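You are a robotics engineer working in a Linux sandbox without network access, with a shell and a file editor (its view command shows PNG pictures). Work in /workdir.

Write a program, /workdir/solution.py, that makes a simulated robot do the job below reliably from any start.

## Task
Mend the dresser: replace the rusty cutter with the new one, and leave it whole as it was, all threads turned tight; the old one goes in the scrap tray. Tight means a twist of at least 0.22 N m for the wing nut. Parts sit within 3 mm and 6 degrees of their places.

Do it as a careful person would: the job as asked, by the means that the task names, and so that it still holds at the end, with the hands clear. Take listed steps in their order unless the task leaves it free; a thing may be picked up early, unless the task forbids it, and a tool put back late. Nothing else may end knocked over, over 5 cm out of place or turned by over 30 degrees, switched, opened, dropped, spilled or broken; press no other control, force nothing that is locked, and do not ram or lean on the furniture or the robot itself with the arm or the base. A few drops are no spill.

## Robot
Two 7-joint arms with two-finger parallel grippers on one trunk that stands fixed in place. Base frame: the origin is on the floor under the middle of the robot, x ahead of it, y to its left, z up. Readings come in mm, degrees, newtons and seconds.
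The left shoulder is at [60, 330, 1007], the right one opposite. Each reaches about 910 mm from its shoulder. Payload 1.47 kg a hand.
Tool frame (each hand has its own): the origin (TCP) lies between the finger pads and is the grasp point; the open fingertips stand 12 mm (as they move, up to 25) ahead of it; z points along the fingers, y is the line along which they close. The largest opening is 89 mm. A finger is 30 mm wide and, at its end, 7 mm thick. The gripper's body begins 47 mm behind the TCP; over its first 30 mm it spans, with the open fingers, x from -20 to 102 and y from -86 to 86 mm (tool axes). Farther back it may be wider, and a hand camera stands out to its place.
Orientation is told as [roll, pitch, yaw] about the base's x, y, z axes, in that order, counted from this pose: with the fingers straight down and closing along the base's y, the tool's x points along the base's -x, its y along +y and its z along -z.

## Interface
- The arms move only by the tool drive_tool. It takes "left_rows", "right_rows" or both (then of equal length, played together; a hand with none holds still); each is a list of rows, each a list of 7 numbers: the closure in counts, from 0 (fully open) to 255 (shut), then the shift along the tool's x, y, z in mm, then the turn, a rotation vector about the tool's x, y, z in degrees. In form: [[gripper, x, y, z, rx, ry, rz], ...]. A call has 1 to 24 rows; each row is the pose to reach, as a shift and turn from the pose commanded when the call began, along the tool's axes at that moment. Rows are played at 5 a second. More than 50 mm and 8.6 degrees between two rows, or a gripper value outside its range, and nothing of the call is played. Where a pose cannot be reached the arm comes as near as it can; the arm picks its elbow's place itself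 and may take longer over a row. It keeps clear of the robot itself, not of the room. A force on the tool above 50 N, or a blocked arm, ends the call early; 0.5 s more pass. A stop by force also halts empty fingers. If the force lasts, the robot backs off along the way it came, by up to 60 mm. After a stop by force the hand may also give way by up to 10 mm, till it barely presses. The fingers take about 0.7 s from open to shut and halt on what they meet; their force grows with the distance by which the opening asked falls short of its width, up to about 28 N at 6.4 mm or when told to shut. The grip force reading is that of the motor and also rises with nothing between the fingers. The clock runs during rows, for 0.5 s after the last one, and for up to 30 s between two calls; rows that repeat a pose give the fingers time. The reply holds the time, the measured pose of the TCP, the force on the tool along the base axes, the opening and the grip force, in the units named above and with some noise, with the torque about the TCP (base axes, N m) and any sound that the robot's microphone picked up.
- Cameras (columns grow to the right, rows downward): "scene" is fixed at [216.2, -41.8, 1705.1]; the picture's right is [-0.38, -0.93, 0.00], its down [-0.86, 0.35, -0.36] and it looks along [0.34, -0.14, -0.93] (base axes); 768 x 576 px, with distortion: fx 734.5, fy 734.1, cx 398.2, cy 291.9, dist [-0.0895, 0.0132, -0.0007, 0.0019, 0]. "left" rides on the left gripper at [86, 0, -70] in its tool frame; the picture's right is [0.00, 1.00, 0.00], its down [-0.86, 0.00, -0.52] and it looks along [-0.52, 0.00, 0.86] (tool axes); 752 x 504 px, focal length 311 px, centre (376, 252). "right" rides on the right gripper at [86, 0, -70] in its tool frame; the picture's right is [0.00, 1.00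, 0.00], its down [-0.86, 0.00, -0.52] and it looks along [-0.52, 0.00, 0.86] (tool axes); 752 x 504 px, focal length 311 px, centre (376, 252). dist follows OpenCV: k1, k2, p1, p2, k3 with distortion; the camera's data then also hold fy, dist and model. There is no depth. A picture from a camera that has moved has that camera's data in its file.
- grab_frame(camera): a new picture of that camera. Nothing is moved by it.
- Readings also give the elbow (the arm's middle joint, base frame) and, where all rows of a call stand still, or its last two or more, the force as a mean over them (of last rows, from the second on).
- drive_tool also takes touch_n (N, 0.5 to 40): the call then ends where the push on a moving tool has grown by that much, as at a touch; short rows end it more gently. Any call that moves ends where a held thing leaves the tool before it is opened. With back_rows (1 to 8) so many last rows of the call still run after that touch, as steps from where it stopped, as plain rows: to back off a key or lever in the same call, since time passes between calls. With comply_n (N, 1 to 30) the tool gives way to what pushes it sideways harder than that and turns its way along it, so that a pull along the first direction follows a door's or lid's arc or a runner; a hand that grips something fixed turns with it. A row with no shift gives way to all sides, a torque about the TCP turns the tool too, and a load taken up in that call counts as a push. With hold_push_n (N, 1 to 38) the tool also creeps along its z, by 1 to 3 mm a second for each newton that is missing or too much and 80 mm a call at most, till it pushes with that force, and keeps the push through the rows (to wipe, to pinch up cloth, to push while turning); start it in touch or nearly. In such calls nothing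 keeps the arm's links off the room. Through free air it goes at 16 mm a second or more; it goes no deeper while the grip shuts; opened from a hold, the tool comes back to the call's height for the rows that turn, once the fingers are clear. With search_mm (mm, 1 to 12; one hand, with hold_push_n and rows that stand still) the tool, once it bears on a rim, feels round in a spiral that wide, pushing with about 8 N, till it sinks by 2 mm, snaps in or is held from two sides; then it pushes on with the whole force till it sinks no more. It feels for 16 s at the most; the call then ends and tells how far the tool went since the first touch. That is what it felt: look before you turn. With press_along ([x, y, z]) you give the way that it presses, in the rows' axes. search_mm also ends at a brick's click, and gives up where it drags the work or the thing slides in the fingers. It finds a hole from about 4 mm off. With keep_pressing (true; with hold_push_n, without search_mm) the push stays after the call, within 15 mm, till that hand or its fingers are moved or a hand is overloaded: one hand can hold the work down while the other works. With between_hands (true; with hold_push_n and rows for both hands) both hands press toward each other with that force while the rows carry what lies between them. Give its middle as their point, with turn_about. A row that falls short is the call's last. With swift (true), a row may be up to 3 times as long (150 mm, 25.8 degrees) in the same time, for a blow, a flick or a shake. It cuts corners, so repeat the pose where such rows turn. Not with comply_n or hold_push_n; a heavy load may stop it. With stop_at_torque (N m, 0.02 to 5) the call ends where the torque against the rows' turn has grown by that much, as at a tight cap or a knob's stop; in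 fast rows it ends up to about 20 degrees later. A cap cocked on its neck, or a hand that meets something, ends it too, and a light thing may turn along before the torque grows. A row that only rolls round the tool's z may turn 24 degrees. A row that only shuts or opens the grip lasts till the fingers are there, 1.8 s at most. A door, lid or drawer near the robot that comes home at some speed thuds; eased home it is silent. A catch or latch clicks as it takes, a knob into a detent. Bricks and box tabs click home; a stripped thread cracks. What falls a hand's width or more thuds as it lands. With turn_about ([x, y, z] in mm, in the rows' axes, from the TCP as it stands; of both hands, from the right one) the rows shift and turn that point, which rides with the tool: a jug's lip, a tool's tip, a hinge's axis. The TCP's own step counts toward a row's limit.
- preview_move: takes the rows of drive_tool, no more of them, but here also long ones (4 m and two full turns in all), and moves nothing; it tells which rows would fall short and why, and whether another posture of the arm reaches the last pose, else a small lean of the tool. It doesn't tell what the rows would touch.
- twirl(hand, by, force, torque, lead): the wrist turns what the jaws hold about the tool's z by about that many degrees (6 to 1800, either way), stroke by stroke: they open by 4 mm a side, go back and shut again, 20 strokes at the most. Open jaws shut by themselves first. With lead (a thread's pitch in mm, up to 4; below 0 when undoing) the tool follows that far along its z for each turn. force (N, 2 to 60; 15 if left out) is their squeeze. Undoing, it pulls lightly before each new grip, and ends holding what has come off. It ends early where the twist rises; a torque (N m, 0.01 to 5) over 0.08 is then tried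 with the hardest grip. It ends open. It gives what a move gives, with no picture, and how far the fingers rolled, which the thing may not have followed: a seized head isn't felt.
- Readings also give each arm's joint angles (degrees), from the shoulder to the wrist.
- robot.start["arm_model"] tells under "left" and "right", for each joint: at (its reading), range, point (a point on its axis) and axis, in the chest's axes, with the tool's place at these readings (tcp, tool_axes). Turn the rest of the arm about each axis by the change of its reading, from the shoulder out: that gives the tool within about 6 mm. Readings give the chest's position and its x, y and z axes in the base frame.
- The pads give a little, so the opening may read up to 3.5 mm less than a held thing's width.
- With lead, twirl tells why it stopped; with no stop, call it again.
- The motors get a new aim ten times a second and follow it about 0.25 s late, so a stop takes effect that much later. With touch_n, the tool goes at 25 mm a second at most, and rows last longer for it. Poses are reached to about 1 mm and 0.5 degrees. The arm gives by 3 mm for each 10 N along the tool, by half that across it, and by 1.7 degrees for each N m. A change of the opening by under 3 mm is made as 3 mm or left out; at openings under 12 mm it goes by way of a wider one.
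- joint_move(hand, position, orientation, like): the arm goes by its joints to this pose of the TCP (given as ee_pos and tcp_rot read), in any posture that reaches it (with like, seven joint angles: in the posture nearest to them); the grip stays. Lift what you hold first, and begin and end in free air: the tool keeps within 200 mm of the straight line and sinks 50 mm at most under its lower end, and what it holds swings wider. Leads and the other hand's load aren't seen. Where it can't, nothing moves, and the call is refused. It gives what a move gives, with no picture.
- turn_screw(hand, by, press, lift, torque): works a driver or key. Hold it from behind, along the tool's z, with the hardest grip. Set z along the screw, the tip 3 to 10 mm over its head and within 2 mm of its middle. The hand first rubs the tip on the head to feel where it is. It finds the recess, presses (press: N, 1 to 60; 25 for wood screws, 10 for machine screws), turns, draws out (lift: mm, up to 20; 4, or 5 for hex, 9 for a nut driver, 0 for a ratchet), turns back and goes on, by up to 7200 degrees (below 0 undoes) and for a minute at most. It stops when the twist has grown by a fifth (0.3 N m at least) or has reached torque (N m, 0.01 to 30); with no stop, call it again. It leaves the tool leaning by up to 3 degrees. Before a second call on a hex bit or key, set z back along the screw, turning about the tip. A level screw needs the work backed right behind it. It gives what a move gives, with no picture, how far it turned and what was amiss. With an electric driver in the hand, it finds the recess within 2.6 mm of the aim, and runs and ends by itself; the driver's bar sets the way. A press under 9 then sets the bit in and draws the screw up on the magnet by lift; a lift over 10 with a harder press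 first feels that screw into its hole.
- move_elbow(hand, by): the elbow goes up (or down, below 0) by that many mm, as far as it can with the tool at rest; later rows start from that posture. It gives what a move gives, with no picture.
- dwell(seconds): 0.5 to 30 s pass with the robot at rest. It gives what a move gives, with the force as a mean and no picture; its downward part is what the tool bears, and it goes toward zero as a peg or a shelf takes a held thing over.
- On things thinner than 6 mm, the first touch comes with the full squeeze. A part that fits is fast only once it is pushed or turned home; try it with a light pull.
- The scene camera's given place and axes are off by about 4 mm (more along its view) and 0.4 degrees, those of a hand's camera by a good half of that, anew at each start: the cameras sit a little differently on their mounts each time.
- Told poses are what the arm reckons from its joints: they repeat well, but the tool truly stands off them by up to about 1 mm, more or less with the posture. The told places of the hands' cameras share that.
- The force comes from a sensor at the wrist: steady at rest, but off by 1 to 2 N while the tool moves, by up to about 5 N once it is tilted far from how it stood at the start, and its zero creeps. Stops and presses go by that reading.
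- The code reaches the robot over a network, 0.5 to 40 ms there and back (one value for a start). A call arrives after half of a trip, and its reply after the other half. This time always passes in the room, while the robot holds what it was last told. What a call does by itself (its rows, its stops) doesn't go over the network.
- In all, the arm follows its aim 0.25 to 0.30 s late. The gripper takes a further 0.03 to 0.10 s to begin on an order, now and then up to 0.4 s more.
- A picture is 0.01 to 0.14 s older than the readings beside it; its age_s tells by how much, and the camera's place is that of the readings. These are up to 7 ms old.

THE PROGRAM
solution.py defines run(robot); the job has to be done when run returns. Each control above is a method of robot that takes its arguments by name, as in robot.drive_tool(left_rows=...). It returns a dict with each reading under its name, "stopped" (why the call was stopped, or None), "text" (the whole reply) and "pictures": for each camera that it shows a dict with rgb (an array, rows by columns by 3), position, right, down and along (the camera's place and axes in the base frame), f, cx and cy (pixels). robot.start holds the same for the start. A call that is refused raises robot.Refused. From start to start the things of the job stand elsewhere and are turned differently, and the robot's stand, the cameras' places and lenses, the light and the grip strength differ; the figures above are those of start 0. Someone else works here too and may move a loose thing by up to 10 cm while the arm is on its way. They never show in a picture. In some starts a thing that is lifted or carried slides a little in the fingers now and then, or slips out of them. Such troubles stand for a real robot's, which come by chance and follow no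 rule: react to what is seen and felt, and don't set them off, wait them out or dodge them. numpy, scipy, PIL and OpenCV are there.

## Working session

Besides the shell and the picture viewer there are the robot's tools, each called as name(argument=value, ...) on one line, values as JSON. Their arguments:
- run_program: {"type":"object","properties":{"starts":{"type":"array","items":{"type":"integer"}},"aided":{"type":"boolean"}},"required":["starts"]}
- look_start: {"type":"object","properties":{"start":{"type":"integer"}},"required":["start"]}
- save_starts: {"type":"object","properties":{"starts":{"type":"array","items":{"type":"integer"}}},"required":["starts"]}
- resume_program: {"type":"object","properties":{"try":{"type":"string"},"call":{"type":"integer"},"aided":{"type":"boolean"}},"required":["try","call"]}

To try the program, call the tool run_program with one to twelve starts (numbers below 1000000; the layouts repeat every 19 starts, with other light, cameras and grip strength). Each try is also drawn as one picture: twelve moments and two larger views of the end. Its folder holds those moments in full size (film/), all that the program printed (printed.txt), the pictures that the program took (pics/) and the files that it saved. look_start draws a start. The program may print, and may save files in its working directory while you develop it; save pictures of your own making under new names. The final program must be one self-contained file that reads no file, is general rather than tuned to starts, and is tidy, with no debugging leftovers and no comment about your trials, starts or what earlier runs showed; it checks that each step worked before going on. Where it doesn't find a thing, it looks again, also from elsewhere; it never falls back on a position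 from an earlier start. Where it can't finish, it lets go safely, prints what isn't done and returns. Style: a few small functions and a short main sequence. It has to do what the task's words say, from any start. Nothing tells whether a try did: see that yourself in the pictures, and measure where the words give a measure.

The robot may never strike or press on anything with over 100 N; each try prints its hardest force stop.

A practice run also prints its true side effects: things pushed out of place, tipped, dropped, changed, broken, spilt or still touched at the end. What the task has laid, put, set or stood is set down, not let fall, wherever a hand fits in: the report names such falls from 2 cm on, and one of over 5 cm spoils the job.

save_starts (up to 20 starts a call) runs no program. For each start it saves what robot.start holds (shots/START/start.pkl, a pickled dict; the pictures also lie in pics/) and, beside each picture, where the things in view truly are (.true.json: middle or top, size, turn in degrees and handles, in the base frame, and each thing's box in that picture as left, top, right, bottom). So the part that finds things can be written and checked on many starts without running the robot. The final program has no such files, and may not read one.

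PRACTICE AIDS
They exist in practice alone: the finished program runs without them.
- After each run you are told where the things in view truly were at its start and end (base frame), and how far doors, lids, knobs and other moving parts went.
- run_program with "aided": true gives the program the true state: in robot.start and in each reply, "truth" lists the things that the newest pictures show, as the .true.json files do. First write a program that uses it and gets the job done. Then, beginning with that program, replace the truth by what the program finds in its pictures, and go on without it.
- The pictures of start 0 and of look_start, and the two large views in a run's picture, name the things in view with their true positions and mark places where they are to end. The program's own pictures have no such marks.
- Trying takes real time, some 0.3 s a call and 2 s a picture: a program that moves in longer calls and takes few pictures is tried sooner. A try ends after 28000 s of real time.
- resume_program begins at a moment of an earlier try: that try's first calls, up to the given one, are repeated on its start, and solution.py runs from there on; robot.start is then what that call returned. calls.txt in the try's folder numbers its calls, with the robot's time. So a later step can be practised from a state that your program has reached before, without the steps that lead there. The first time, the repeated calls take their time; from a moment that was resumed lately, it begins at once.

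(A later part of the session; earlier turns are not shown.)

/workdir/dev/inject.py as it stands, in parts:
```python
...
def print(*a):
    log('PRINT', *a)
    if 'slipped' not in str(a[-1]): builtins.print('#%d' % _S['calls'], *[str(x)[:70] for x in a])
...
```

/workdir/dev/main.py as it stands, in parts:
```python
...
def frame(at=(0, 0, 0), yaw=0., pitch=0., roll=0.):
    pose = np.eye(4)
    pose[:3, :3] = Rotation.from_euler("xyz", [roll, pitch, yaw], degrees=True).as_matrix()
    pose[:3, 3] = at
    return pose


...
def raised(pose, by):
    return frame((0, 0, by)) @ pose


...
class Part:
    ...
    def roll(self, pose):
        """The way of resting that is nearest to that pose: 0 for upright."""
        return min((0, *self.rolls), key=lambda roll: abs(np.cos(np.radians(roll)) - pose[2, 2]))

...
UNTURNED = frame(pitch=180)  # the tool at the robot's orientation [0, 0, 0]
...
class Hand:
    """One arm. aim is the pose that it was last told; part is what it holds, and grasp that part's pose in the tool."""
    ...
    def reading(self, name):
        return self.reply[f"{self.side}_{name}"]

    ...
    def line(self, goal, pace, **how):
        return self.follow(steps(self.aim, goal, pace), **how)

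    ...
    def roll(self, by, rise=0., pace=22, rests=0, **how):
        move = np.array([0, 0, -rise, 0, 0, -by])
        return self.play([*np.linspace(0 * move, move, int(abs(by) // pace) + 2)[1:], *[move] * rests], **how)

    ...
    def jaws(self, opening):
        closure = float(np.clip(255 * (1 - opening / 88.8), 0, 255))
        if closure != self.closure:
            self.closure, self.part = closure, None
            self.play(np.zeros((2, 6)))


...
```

run_program(starts=[224,225,226,227,228,229,230,231,232,233,234,235], aided=false)

```text
start 224: the program ran to its end; ended at 490 s after 239 calls; force stops 0; side effects: none; picture: runs/034_start224/film.png
truly, at the start (base frame, mm): new cutter middle [493.0, -385.0, 770.0], turned 63.0 degrees; side plate middle [660.0, -230.0, 828.0], turned -90.0 degrees; wing nut middle [660.0, -248.0, 842.0], turned -90.0 degrees; rusty cutter middle [660.0, -248.0, 814.0], turned -90.0 degrees; scrap tray top [621.0, -367.0, 764.0], turned 82.0 degrees; scrap tray middle [621.0, -367.0, 774.0], turned 82.0 degrees
truly, at the end (base frame, mm): new cutter middle [660.0, -248.0, 814.0], turned 180.0 degrees; side plate middle [660.0, -230.0, 828.0], turned -90.0 degrees; wing nut middle [660.0, -248.0, 842.0], turned 40.0 degrees; rusty cutter middle [620.0, -367.0, 774.0], turned 165.0 degrees; scrap tray top [621.0, -367.0, 764.0], turned 82.0 degrees; scrap tray middle [621.0, -367.0, 774.0], turned 82.0 degrees; leaflet middle [877.0, -207.0, 893.0], turned -97.0 degrees; microfibre cloth middle [671.0, 179.0, 763.0], its own corners [[497.0, 340.0, 763.0], [512.0, 16.0, 764.0], [835.0, 25.0, 763.0], [820.0, 348.0, 765.0]], 100% lying open
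The dresser is mended.

start 225: the program ran to its end; ended at 489 s after 240 calls; force stops 0; side effects: none; picture: runs/034_start225/film.png
truly, at the start (base frame, mm): new cutter middle [533.0, -190.0, 770.0], turned -151.0 degrees; side plate middle [660.0, -130.0, 828.0], turned -90.0 degrees; wing nut middle [660.0, -148.0, 842.0], turned -90.0 degrees; rusty cutter middle [660.0, -148.0, 814.0], turned -90.0 degrees; scrap tray top [685.0, -262.0, 764.0], turned -90.0 degrees; scrap tray middle [685.0, -262.0, 774.0], turned -90.0 degrees
truly, at the end (base frame, mm): new cutter middle [660.0, -148.0, 814.0], turned 89.0 degrees; side plate middle [660.0, -130.0, 828.0], turned -90.0 degrees; wing nut middle [660.0, -148.0, 842.0], turned 43.0 degrees; rusty cutter middle [686.0, -263.0, 774.0], turned 30.0 degrees; scrap tray top [685.0, -262.0, 764.0], turned -90.0 degrees; scrap tray middle [685.0, -262.0, 774.0], turned -90.0 degrees; leaflet middle [862.0, -134.0, 893.0], turned -90.0 degrees; microfibre cloth middle [671.0, 279.0, 763.0], its own corners [[497.0, 440.0, 763.0], [512.0, 116.0, 764.0], [835.0, 125.0, 763.0], [820.0, 448.0, 765.0]], 100% lying open
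The dresser is mended.

start 226: the program ran to its end; ended at 628 s after 285 calls; force stops 0; side effects: none; picture: runs/034_start226/film.png
truly, at the start (base frame, mm): new cutter middle [530.0, -363.0, 770.0], turned 171.0 degrees; side plate middle [610.0, -230.0, 828.0], turned -90.0 degrees; wing nut middle [610.0, -248.0, 842.0], turned -90.0 degrees; rusty cutter middle [610.0, -248.0, 814.0], turned -90.0 degrees; scrap tray top [635.0, -362.0, 764.0], turned -90.0 degrees; scrap tray middle [635.0, -362.0, 774.0], turned -90.0 degrees
truly, at the end (base frame, mm): new cutter middle [610.0, -248.0, 814.0], turned -89.0 degrees; side plate middle [610.0, -230.0, 828.0], turned -90.0 degrees; wing nut middle [610.0, -248.0, 842.0], turned -139.0 degrees; rusty cutter middle [634.0, -361.0, 774.0], turned -180.0 degrees; scrap tray top [635.0, -362.0, 764.0], turned -90.0 degrees; scrap tray middle [635.0, -362.0, 774.0], turned -90.0 degrees; leaflet middle [830.0, -224.0, 893.0], turned -87.0 degrees; microfibre cloth middle [621.0, 179.0, 763.0], its own corners [[447.0, 340.0, 763.0], [462.0, 16.0, 764.0], [785.0, 25.0, 763.0], [770.0, 348.0, 765.0]], 100% lying open
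Setback: the wing nut slipped from the fingers
Setback: the side plate is no longer between the fingers
Setback: the side plate slipped from the fingers
The dresser is mended.

start 227: the program ran to its end; ended at 478 s after 232 calls; force stops 0; side effects: none; picture: runs/034_start227/film.png
truly, at the start (base frame, mm): new cutter middle [656.0, -248.0, 770.0], turned -114.0 degrees; side plate middle [560.0, -130.0, 828.0], turned -90.0 degrees; wing nut middle [560.0, -148.0, 842.0], turned -90.0 degrees; rusty cutter middle [560.0, -148.0, 814.0], turned -90.0 degrees; scrap tray top [451.0, -121.0, 764.0], turned 16.0 degrees; scrap tray middle [451.0, -121.0, 774.0], turned 16.0 degrees; microfibre cloth middle [571.0, 279.0, 763.0], its own corners [[397.0, 440.0, 763.0], [412.0, 116.0, 764.0], [735.0, 125.0, 763.0], [720.0, 448.0, 765.0]], 100% lying open; leaflet middle [809.0, -127.0, 893.0], turned -88.0 degrees
truly, at the end (base frame, mm): new cutter middle [560.0, -149.0, 814.0], turned -157.0 degrees; side plate middle [560.0, -130.0, 828.0], turned -90.0 degrees; wing nut middle [560.0, -148.0, 842.0], turned -137.0 degrees; rusty cutter middle [451.0, -121.0, 774.0], turned -75.0 degrees; scrap tray top [451.0, -121.0, 764.0], turned 16.0 degrees; scrap tray middle [451.0, -121.0, 774.0], turned 16.0 degrees; leaflet middle [809.0, -127.0, 893.0], turned -88.0 degrees; microfibre cloth middle [571.0, 279.0, 763.0], its own corners [[397.0, 440.0, 763.0], [412.0, 116.0, 764.0], [735.0, 125.0, 763.0], [720.0, 448.0, 765.0]], 100% lying open
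The dresser is mended.

start 228: the program ran to its end; ended at 559 s after 264 calls; force stops 0; side effects: none; picture: runs/034_start228/film.png
truly, at the start (base frame, mm): new cutter middle [466.0, -275.0, 770.0], turned 118.0 degrees; side plate middle [610.0, -130.0, 828.0], turned -90.0 degrees; wing nut middle [610.0, -148.0, 842.0], turned -90.0 degrees; rusty cutter middle [610.0, -148.0, 814.0], turned -90.0 degrees; scrap tray top [582.0, -278.0, 764.0], turned 124.0 degrees; scrap tray middle [582.0, -278.0, 774.0], turned 124.0 degrees
truly, at the end (base frame, mm): new cutter middle [610.0, -148.0, 814.0], turned 180.0 degrees; side plate middle [610.0, -130.0, 828.0], turned -90.0 degrees; wing nut middle [610.0, -148.0, 842.0], turned -143.0 degrees; rusty cutter middle [583.0, -279.0, 774.0], turned -150.0 degrees; scrap tray top [582.0, -278.0, 764.0], turned 124.0 degrees; leaflet middle [795.0, -134.0, 893.0], turned -94.0 degrees; scrap tray middle [582.0, -278.0, 774.0], turned 124.0 degrees; microfibre cloth middle [621.0, 279.0, 763.0], its own corners [[447.0, 440.0, 763.0], [462.0, 116.0, 764.0], [785.0, 125.0, 763.0], [770.0, 448.0, 765.0]], 100% lying open
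Setback: the side plate is no longer between the fingers
The dresser is mended.

start 229: the program ran to its end; ended at 473 s after 234 calls; force stops 0; side effects: none; picture: runs/034_start229/film.png
truly, at the start (base frame, mm): new cutter middle [521.0, -283.0, 770.0], turned 95.0 degrees; side plate middle [610.0, -130.0, 828.0], turned -90.0 degrees; wing nut middle [610.0, -148.0, 842.0], turned -90.0 degrees; rusty cutter middle [610.0, -148.0, 814.0], turned -90.0 degrees; scrap tray top [501.0, -132.0, 764.0], turned -109.0 degrees; scrap tray middle [501.0, -132.0, 774.0], turned -109.0 degrees
truly, at the end (base frame, mm): new cutter middle [610.0, -149.0, 814.0], turned 43.0 degrees; side plate middle [610.0, -131.0, 828.0], turned -90.0 degrees; wing nut middle [610.0, -148.0, 842.0], turned 48.0 degrees; rusty cutter middle [500.0, -132.0, 774.0], turned -30.0 degrees; scrap tray top [501.0, -132.0, 764.0], turned -109.0 degrees; scrap tray middle [501.0, -132.0, 774.0], turned -109.0 degrees; leaflet middle [876.0, -130.0, 893.0], turned -94.0 degrees; microfibre cloth middle [621.0, 279.0, 763.0], its own corners [[447.0, 440.0, 763.0], [462.0, 116.0, 764.0], [785.0, 125.0, 763.0], [770.0, 448.0, 765.0]], 100% lying open
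The dresser is mended.

start 230: the program ran to its end; ended at 503 s after 238 calls; force stops 0; side effects: none; picture: runs/034_start230/film.png
truly, at the start (base frame, mm): new cutter middle [453.0, -342.0, 770.0], turned -50.0 degrees; side plate middle [560.0, -230.0, 828.0], turned -90.0 degrees; wing nut middle [560.0, -248.0, 842.0], turned -90.0 degrees; rusty cutter middle [560.0, -248.0, 814.0], turned -90.0 degrees; scrap tray top [563.0, -367.0, 764.0], turned 110.0 degrees; scrap tray middle [563.0, -367.0, 774.0], turned 110.0 degrees
truly, at the end (base frame, mm): new cutter middle [560.0, -248.0, 814.0], turned 21.0 degrees; side plate middle [560.0, -230.0, 828.0], turned -90.0 degrees; wing nut middle [560.0, -248.0, 842.0], turned 42.0 degrees; rusty cutter middle [564.0, -366.0, 774.0], turned -169.0 degrees; scrap tray top [563.0, -367.0, 764.0], turned 110.0 degrees; scrap tray middle [563.0, -367.0, 774.0], turned 110.0 degrees; leaflet middle [782.0, -211.0, 893.0], turned -97.0 degrees; microfibre cloth middle [571.0, 179.0, 763.0], its own corners [[397.0, 340.0, 763.0], [412.0, 16.0, 764.0], [735.0, 25.0, 763.0], [720.0, 348.0, 765.0]], 100% lying open
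The dresser is mended.

start 231: the program ran to its end; ended at 523 s after 255 calls; force stops 0; side effects: none; picture: runs/034_start231/film.png
truly, at the start (base frame, mm): new cutter middle [493.0, -265.0, 770.0], turned 41.0 degrees; side plate middle [610.0, -180.0, 828.0], turned -90.0 degrees; wing nut middle [610.0, -198.0, 842.0], turned -90.0 degrees; rusty cutter middle [610.0, -198.0, 814.0], turned -90.0 degrees; scrap tray top [649.0, -292.0, 764.0], turned 89.0 degrees; scrap tray middle [649.0, -292.0, 774.0], turned 89.0 degrees; microfibre cloth middle [621.0, 229.0, 763.0], its own corners [[447.0, 390.0, 763.0], [462.0, 66.0, 764.0], [785.0, 75.0, 763.0], [770.0, 398.0, 765.0]], 100% lying open
truly, at the end (base frame, mm): new cutter middle [610.0, -198.0, 814.0], turned -68.0 degrees; side plate middle [610.0, -180.0, 828.0], turned -90.0 degrees; wing nut middle [610.0, -198.0, 842.0], turned -136.0 degrees; rusty cutter middle [647.0, -294.0, 774.0], turned 30.0 degrees; scrap tray top [649.0, -292.0, 764.0], turned 89.0 degrees; scrap tray middle [649.0, -292.0, 774.0], turned 89.0 degrees; leaflet middle [822.0, -177.0, 893.0], turned -92.0 degrees; microfibre cloth middle [621.0, 229.0, 763.0], its own corners [[447.0, 390.0, 763.0], [462.0, 66.0, 764.0], [785.0, 75.0, 763.0], [770.0, 398.0, 765.0]], 100% lying open
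Setback: the side plate slipped from the fingers
Setback: the wing nut slipped from the fingers
The dresser is mended.

start 232: the program ran to its end; ended at 511 s after 240 calls; force stops 0; side effects: none; picture: runs/034_start232/film.png
truly, at the start (base frame, mm): new cutter middle [345.0, -265.0, 770.0], turned 177.0 degrees; side plate middle [510.0, -130.0, 828.0], turned -90.0 degrees; wing nut middle [510.0, -148.0, 842.0], turned -90.0 degrees; rusty cutter middle [510.0, -148.0, 814.0], turned -90.0 degrees; scrap tray top [525.0, -265.0, 764.0], turned -172.0 degrees; leaflet middle [762.0, -104.0, 893.0], turned -89.0 degrees; scrap tray middle [525.0, -265.0, 774.0], turned -172.0 degrees; microfibre cloth middle [521.0, 279.0, 763.0], its own corners [[347.0, 440.0, 763.0], [362.0, 116.0, 764.0], [685.0, 125.0, 763.0], [670.0, 448.0, 765.0]], 100% lying open
truly, at the end (base frame, mm): new cutter middle [510.0, -148.0, 814.0], turned 157.0 degrees; side plate middle [510.0, -131.0, 828.0], turned -90.0 degrees; wing nut middle [510.0, -148.0, 842.0], turned 37.0 degrees; rusty cutter middle [526.0, -266.0, 774.0], turned -75.0 degrees; scrap tray top [525.0, -265.0, 764.0], turned -172.0 degrees; scrap tray middle [525.0, -265.0, 774.0], turned -172.0 degrees; leaflet middle [762.0, -104.0, 893.0], turned -89.0 degrees; microfibre cloth middle [521.0, 279.0, 763.0], its own corners [[347.0, 440.0, 763.0], [362.0, 116.0, 764.0], [685.0, 125.0, 763.0], [670.0, 448.0, 765.0]], 100% lying open
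The dresser is mended.

start 233: the program ran to its end; ended at 508 s after 238 calls; force stops 0; side effects: none; picture: runs/034_start233/film.png
truly, at the start (base frame, mm): new cutter middle [490.0, -354.0, 770.0], turned 25.0 degrees; side plate middle [560.0, -180.0, 828.0], turned -90.0 degrees; wing nut middle [560.0, -198.0, 842.0], turned -90.0 degrees; rusty cutter middle [560.0, -198.0, 814.0], turned -90.0 degrees; scrap tray top [444.0, -192.0, 764.0], turned -80.0 degrees; scrap tray middle [444.0, -192.0, 774.0], turned -80.0 degrees; microfibre cloth middle [571.0, 229.0, 763.0], its own corners [[397.0, 390.0, 763.0], [412.0, 66.0, 764.0], [735.0, 75.0, 763.0], [720.0, 398.0, 765.0]], 100% lying open; leaflet middle [750.0, -192.0, 893.0], turned -94.0 degrees
truly, at the end (base frame, mm): new cutter middle [560.0, -198.0, 814.0], turned -68.0 degrees; side plate middle [560.0, -180.0, 828.0], turned -90.0 degrees; wing nut middle [560.0, -198.0, 842.0], turned 41.0 degrees; rusty cutter middle [443.0, -191.0, 774.0], turned -165.0 degrees; scrap tray top [444.0, -192.0, 764.0], turned -80.0 degrees; scrap tray middle [444.0, -192.0, 774.0], turned -80.0 degrees; leaflet middle [750.0, -192.0, 893.0], turned -94.0 degrees; microfibre cloth middle [571.0, 229.0, 763.0], its own corners [[397.0, 390.0, 763.0], [412.0, 66.0, 764.0], [735.0, 75.0, 763.0], [720.0, 398.0, 765.0]], 100% lying open
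The dresser is mended.

start 234: the program ran to its end; ended at 499 s after 244 calls; force stops 0; side effects: none; picture: runs/034_start234/film.png
truly, at the start (base frame, mm): new cutter middle [448.0, -211.0, 770.0], turned 5.0 degrees; side plate middle [610.0, -180.0, 828.0], turned -90.0 degrees; wing nut middle [610.0, -198.0, 842.0], turned -90.0 degrees; rusty cutter middle [610.0, -198.0, 814.0], turned -90.0 degrees; scrap tray top [600.0, -296.0, 764.0], turned -21.0 degrees; scrap tray middle [600.0, -296.0, 774.0], turned -21.0 degrees
truly, at the end (base frame, mm): new cutter middle [610.0, -198.0, 814.0], turned 90.0 degrees; side plate middle [610.0, -180.0, 828.0], turned -90.0 degrees; wing nut middle [610.0, -198.0, 842.0], turned 44.0 degrees; rusty cutter middle [600.0, -296.0, 774.0], turned 75.0 degrees; scrap tray top [600.0, -296.0, 764.0], turned -21.0 degrees; scrap tray middle [600.0, -296.0, 774.0], turned -21.0 degrees; leaflet middle [879.0, -184.0, 893.0], turned -89.0 degrees; microfibre cloth middle [621.0, 229.0, 763.0], its own corners [[447.0, 390.0, 763.0], [462.0, 66.0, 764.0], [785.0, 75.0, 763.0], [770.0, 398.0, 765.0]], 100% lying open
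Setback: the new cutter is no longer between the fingers
The dresser is mended.

start 235: the program ran to its end; ended at 476 s after 235 calls; force stops 0; side effects: none; picture: runs/034_start235/film.png
truly, at the start (base frame, mm): new cutter middle [545.0, -94.0, 770.0], turned -84.0 degrees; side plate middle [610.0, -180.0, 828.0], turned -90.0 degrees; wing nut middle [610.0, -198.0, 842.0], turned -90.0 degrees; rusty cutter middle [610.0, -198.0, 814.0], turned -90.0 degrees; scrap tray top [635.0, -312.0, 764.0], turned -90.0 degrees; microfibre cloth middle [621.0, 229.0, 763.0], its own corners [[447.0, 390.0, 763.0], [462.0, 66.0, 764.0], [785.0, 75.0, 763.0], [770.0, 398.0, 765.0]], 100% lying open; leaflet middle [826.0, -182.0, 893.0], turned -86.0 degrees
truly, at the end (base frame, mm): new cutter middle [610.0, -199.0, 814.0], turned 0.0 degrees; side plate middle [610.0, -181.0, 828.0], turned -90.0 degrees; wing nut middle [610.0, -198.0, 842.0], turned 50.0 degrees; rusty cutter middle [636.0, -313.0, 774.0], turned 180.0 degrees; scrap tray top [635.0, -312.0, 764.0], turned -90.0 degrees; scrap tray middle [635.0, -312.0, 774.0], turned -90.0 degrees; leaflet middle [826.0, -182.0, 893.0], turned -86.0 degrees; microfibre cloth middle [621.0, 229.0, 763.0], its own corners [[447.0, 390.0, 763.0], [462.0, 66.0, 764.0], [785.0, 75.0, 763.0], [770.0, 398.0, 765.0]], 100% lying open
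The dresser is mended.
```

```bash
cd /workdir; tail -2 runs/034_start235/calls.txt; cat dev/main.py > solution.py; cat >> solution.py <<'EOF'


def run(robot):
    hand = Hand(robot, "right"); hand.closure = 100
    print(hand.reading("ee_pos"), hand.reading("tcp_rot"))
    up = frame((610, -198.5, 895), -130) @ UNTURNED
    hand.line(up, 10); hand.line(raised(up, -35.5), 5); hand.jaws(0)
    out = []
    for _ in range(36):
        hand.roll(1.5, pace=2, rests=3); out.append(hand.reading("moment")[2])
    print(hand.opening, out)
EOF
```

```text
234 475.2 s grab_frame
235 475.8 s grab_frame
```

resume_program(try="034_start235", call=235)

```text
start 235: the program ran to its end; ended at 530 s after 39 calls; force stops 0; side effects: wd nut is still touched; picture: runs/035_start235/film.png
truly, at the start (base frame, mm): new cutter middle [545.0, -94.0, 770.0], turned -84.0 degrees; side plate middle [610.0, -180.0, 828.0], turned -90.0 degrees; wing nut middle [610.0, -198.0, 842.0], turned -90.0 degrees; rusty cutter middle [610.0, -198.0, 814.0], turned -90.0 degrees; scrap tray top [635.0, -312.0, 764.0], turned -90.0 degrees; microfibre cloth middle [621.0, 229.0, 763.0], its own corners [[447.0, 390.0, 763.0], [462.0, 66.0, 764.0], [785.0, 75.0, 763.0], [770.0, 398.0, 765.0]], 100% lying open; leaflet middle [826.0, -182.0, 893.0], turned -86.0 degrees
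truly, at the end (base frame, mm): new cutter middle [610.0, -199.0, 814.0], turned 0.0 degrees; side plate middle [610.0, -181.0, 828.0], turned -90.0 degrees; wing nut middle [610.0, -198.0, 842.0], turned 82.0 degrees; rusty cutter middle [636.0, -313.0, 774.0], turned 180.0 degrees; scrap tray top [635.0, -312.0, 764.0], turned -90.0 degrees; scrap tray middle [635.0, -312.0, 774.0], turned -90.0 degrees; leaflet middle [826.0, -182.0, 893.0], turned -86.0 degrees; microfibre cloth middle [621.0, 229.0, 763.0], its own corners [[447.0, 390.0, 763.0], [462.0, 66.0, 764.0], [785.0, 75.0, 763.0], [770.0, 398.0, 765.0]], 100% lying open
[609.8, -198.7, 895.1] [-0.1, 0.0, -154.1]
16.6 [-0.09, -0.07, -0.01, -0.03, -0.05, -0.03, 0.02, -0.03, -0.04, -0.08, -0.09, -0.09, -0.12, -0.14, -0.2, -0.33, -0.36, -0.36, -0.3, -0.19, -0.19, -0.17, -0.17, -0.23, -0.15, -0.12, -0.09, -0.14, -0.08, -0.08, -0.1, -0.07, -0.06, -0.08, -0.07, -0.06]
```

```bash
cd /workdir; cp dev/main.py solution.py; cmp solution.py runs/034_start235/solution.py && echo "same as the tested program"; grep -nE "open\(|pickle|truth|import " solution.py
```

```text
same as the tested program
5:from dataclasses import dataclass
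6:from functools import cached_property, lru_cache
8:import cv2
9:import numpy as np
10:from numpy.linalg import inv, norm
11:from scipy import ndimage
12:from scipy.optimize import least_squares
13:from scipy.spatial import ConvexHull
14:from scipy.spatial.transform import Rotation
```

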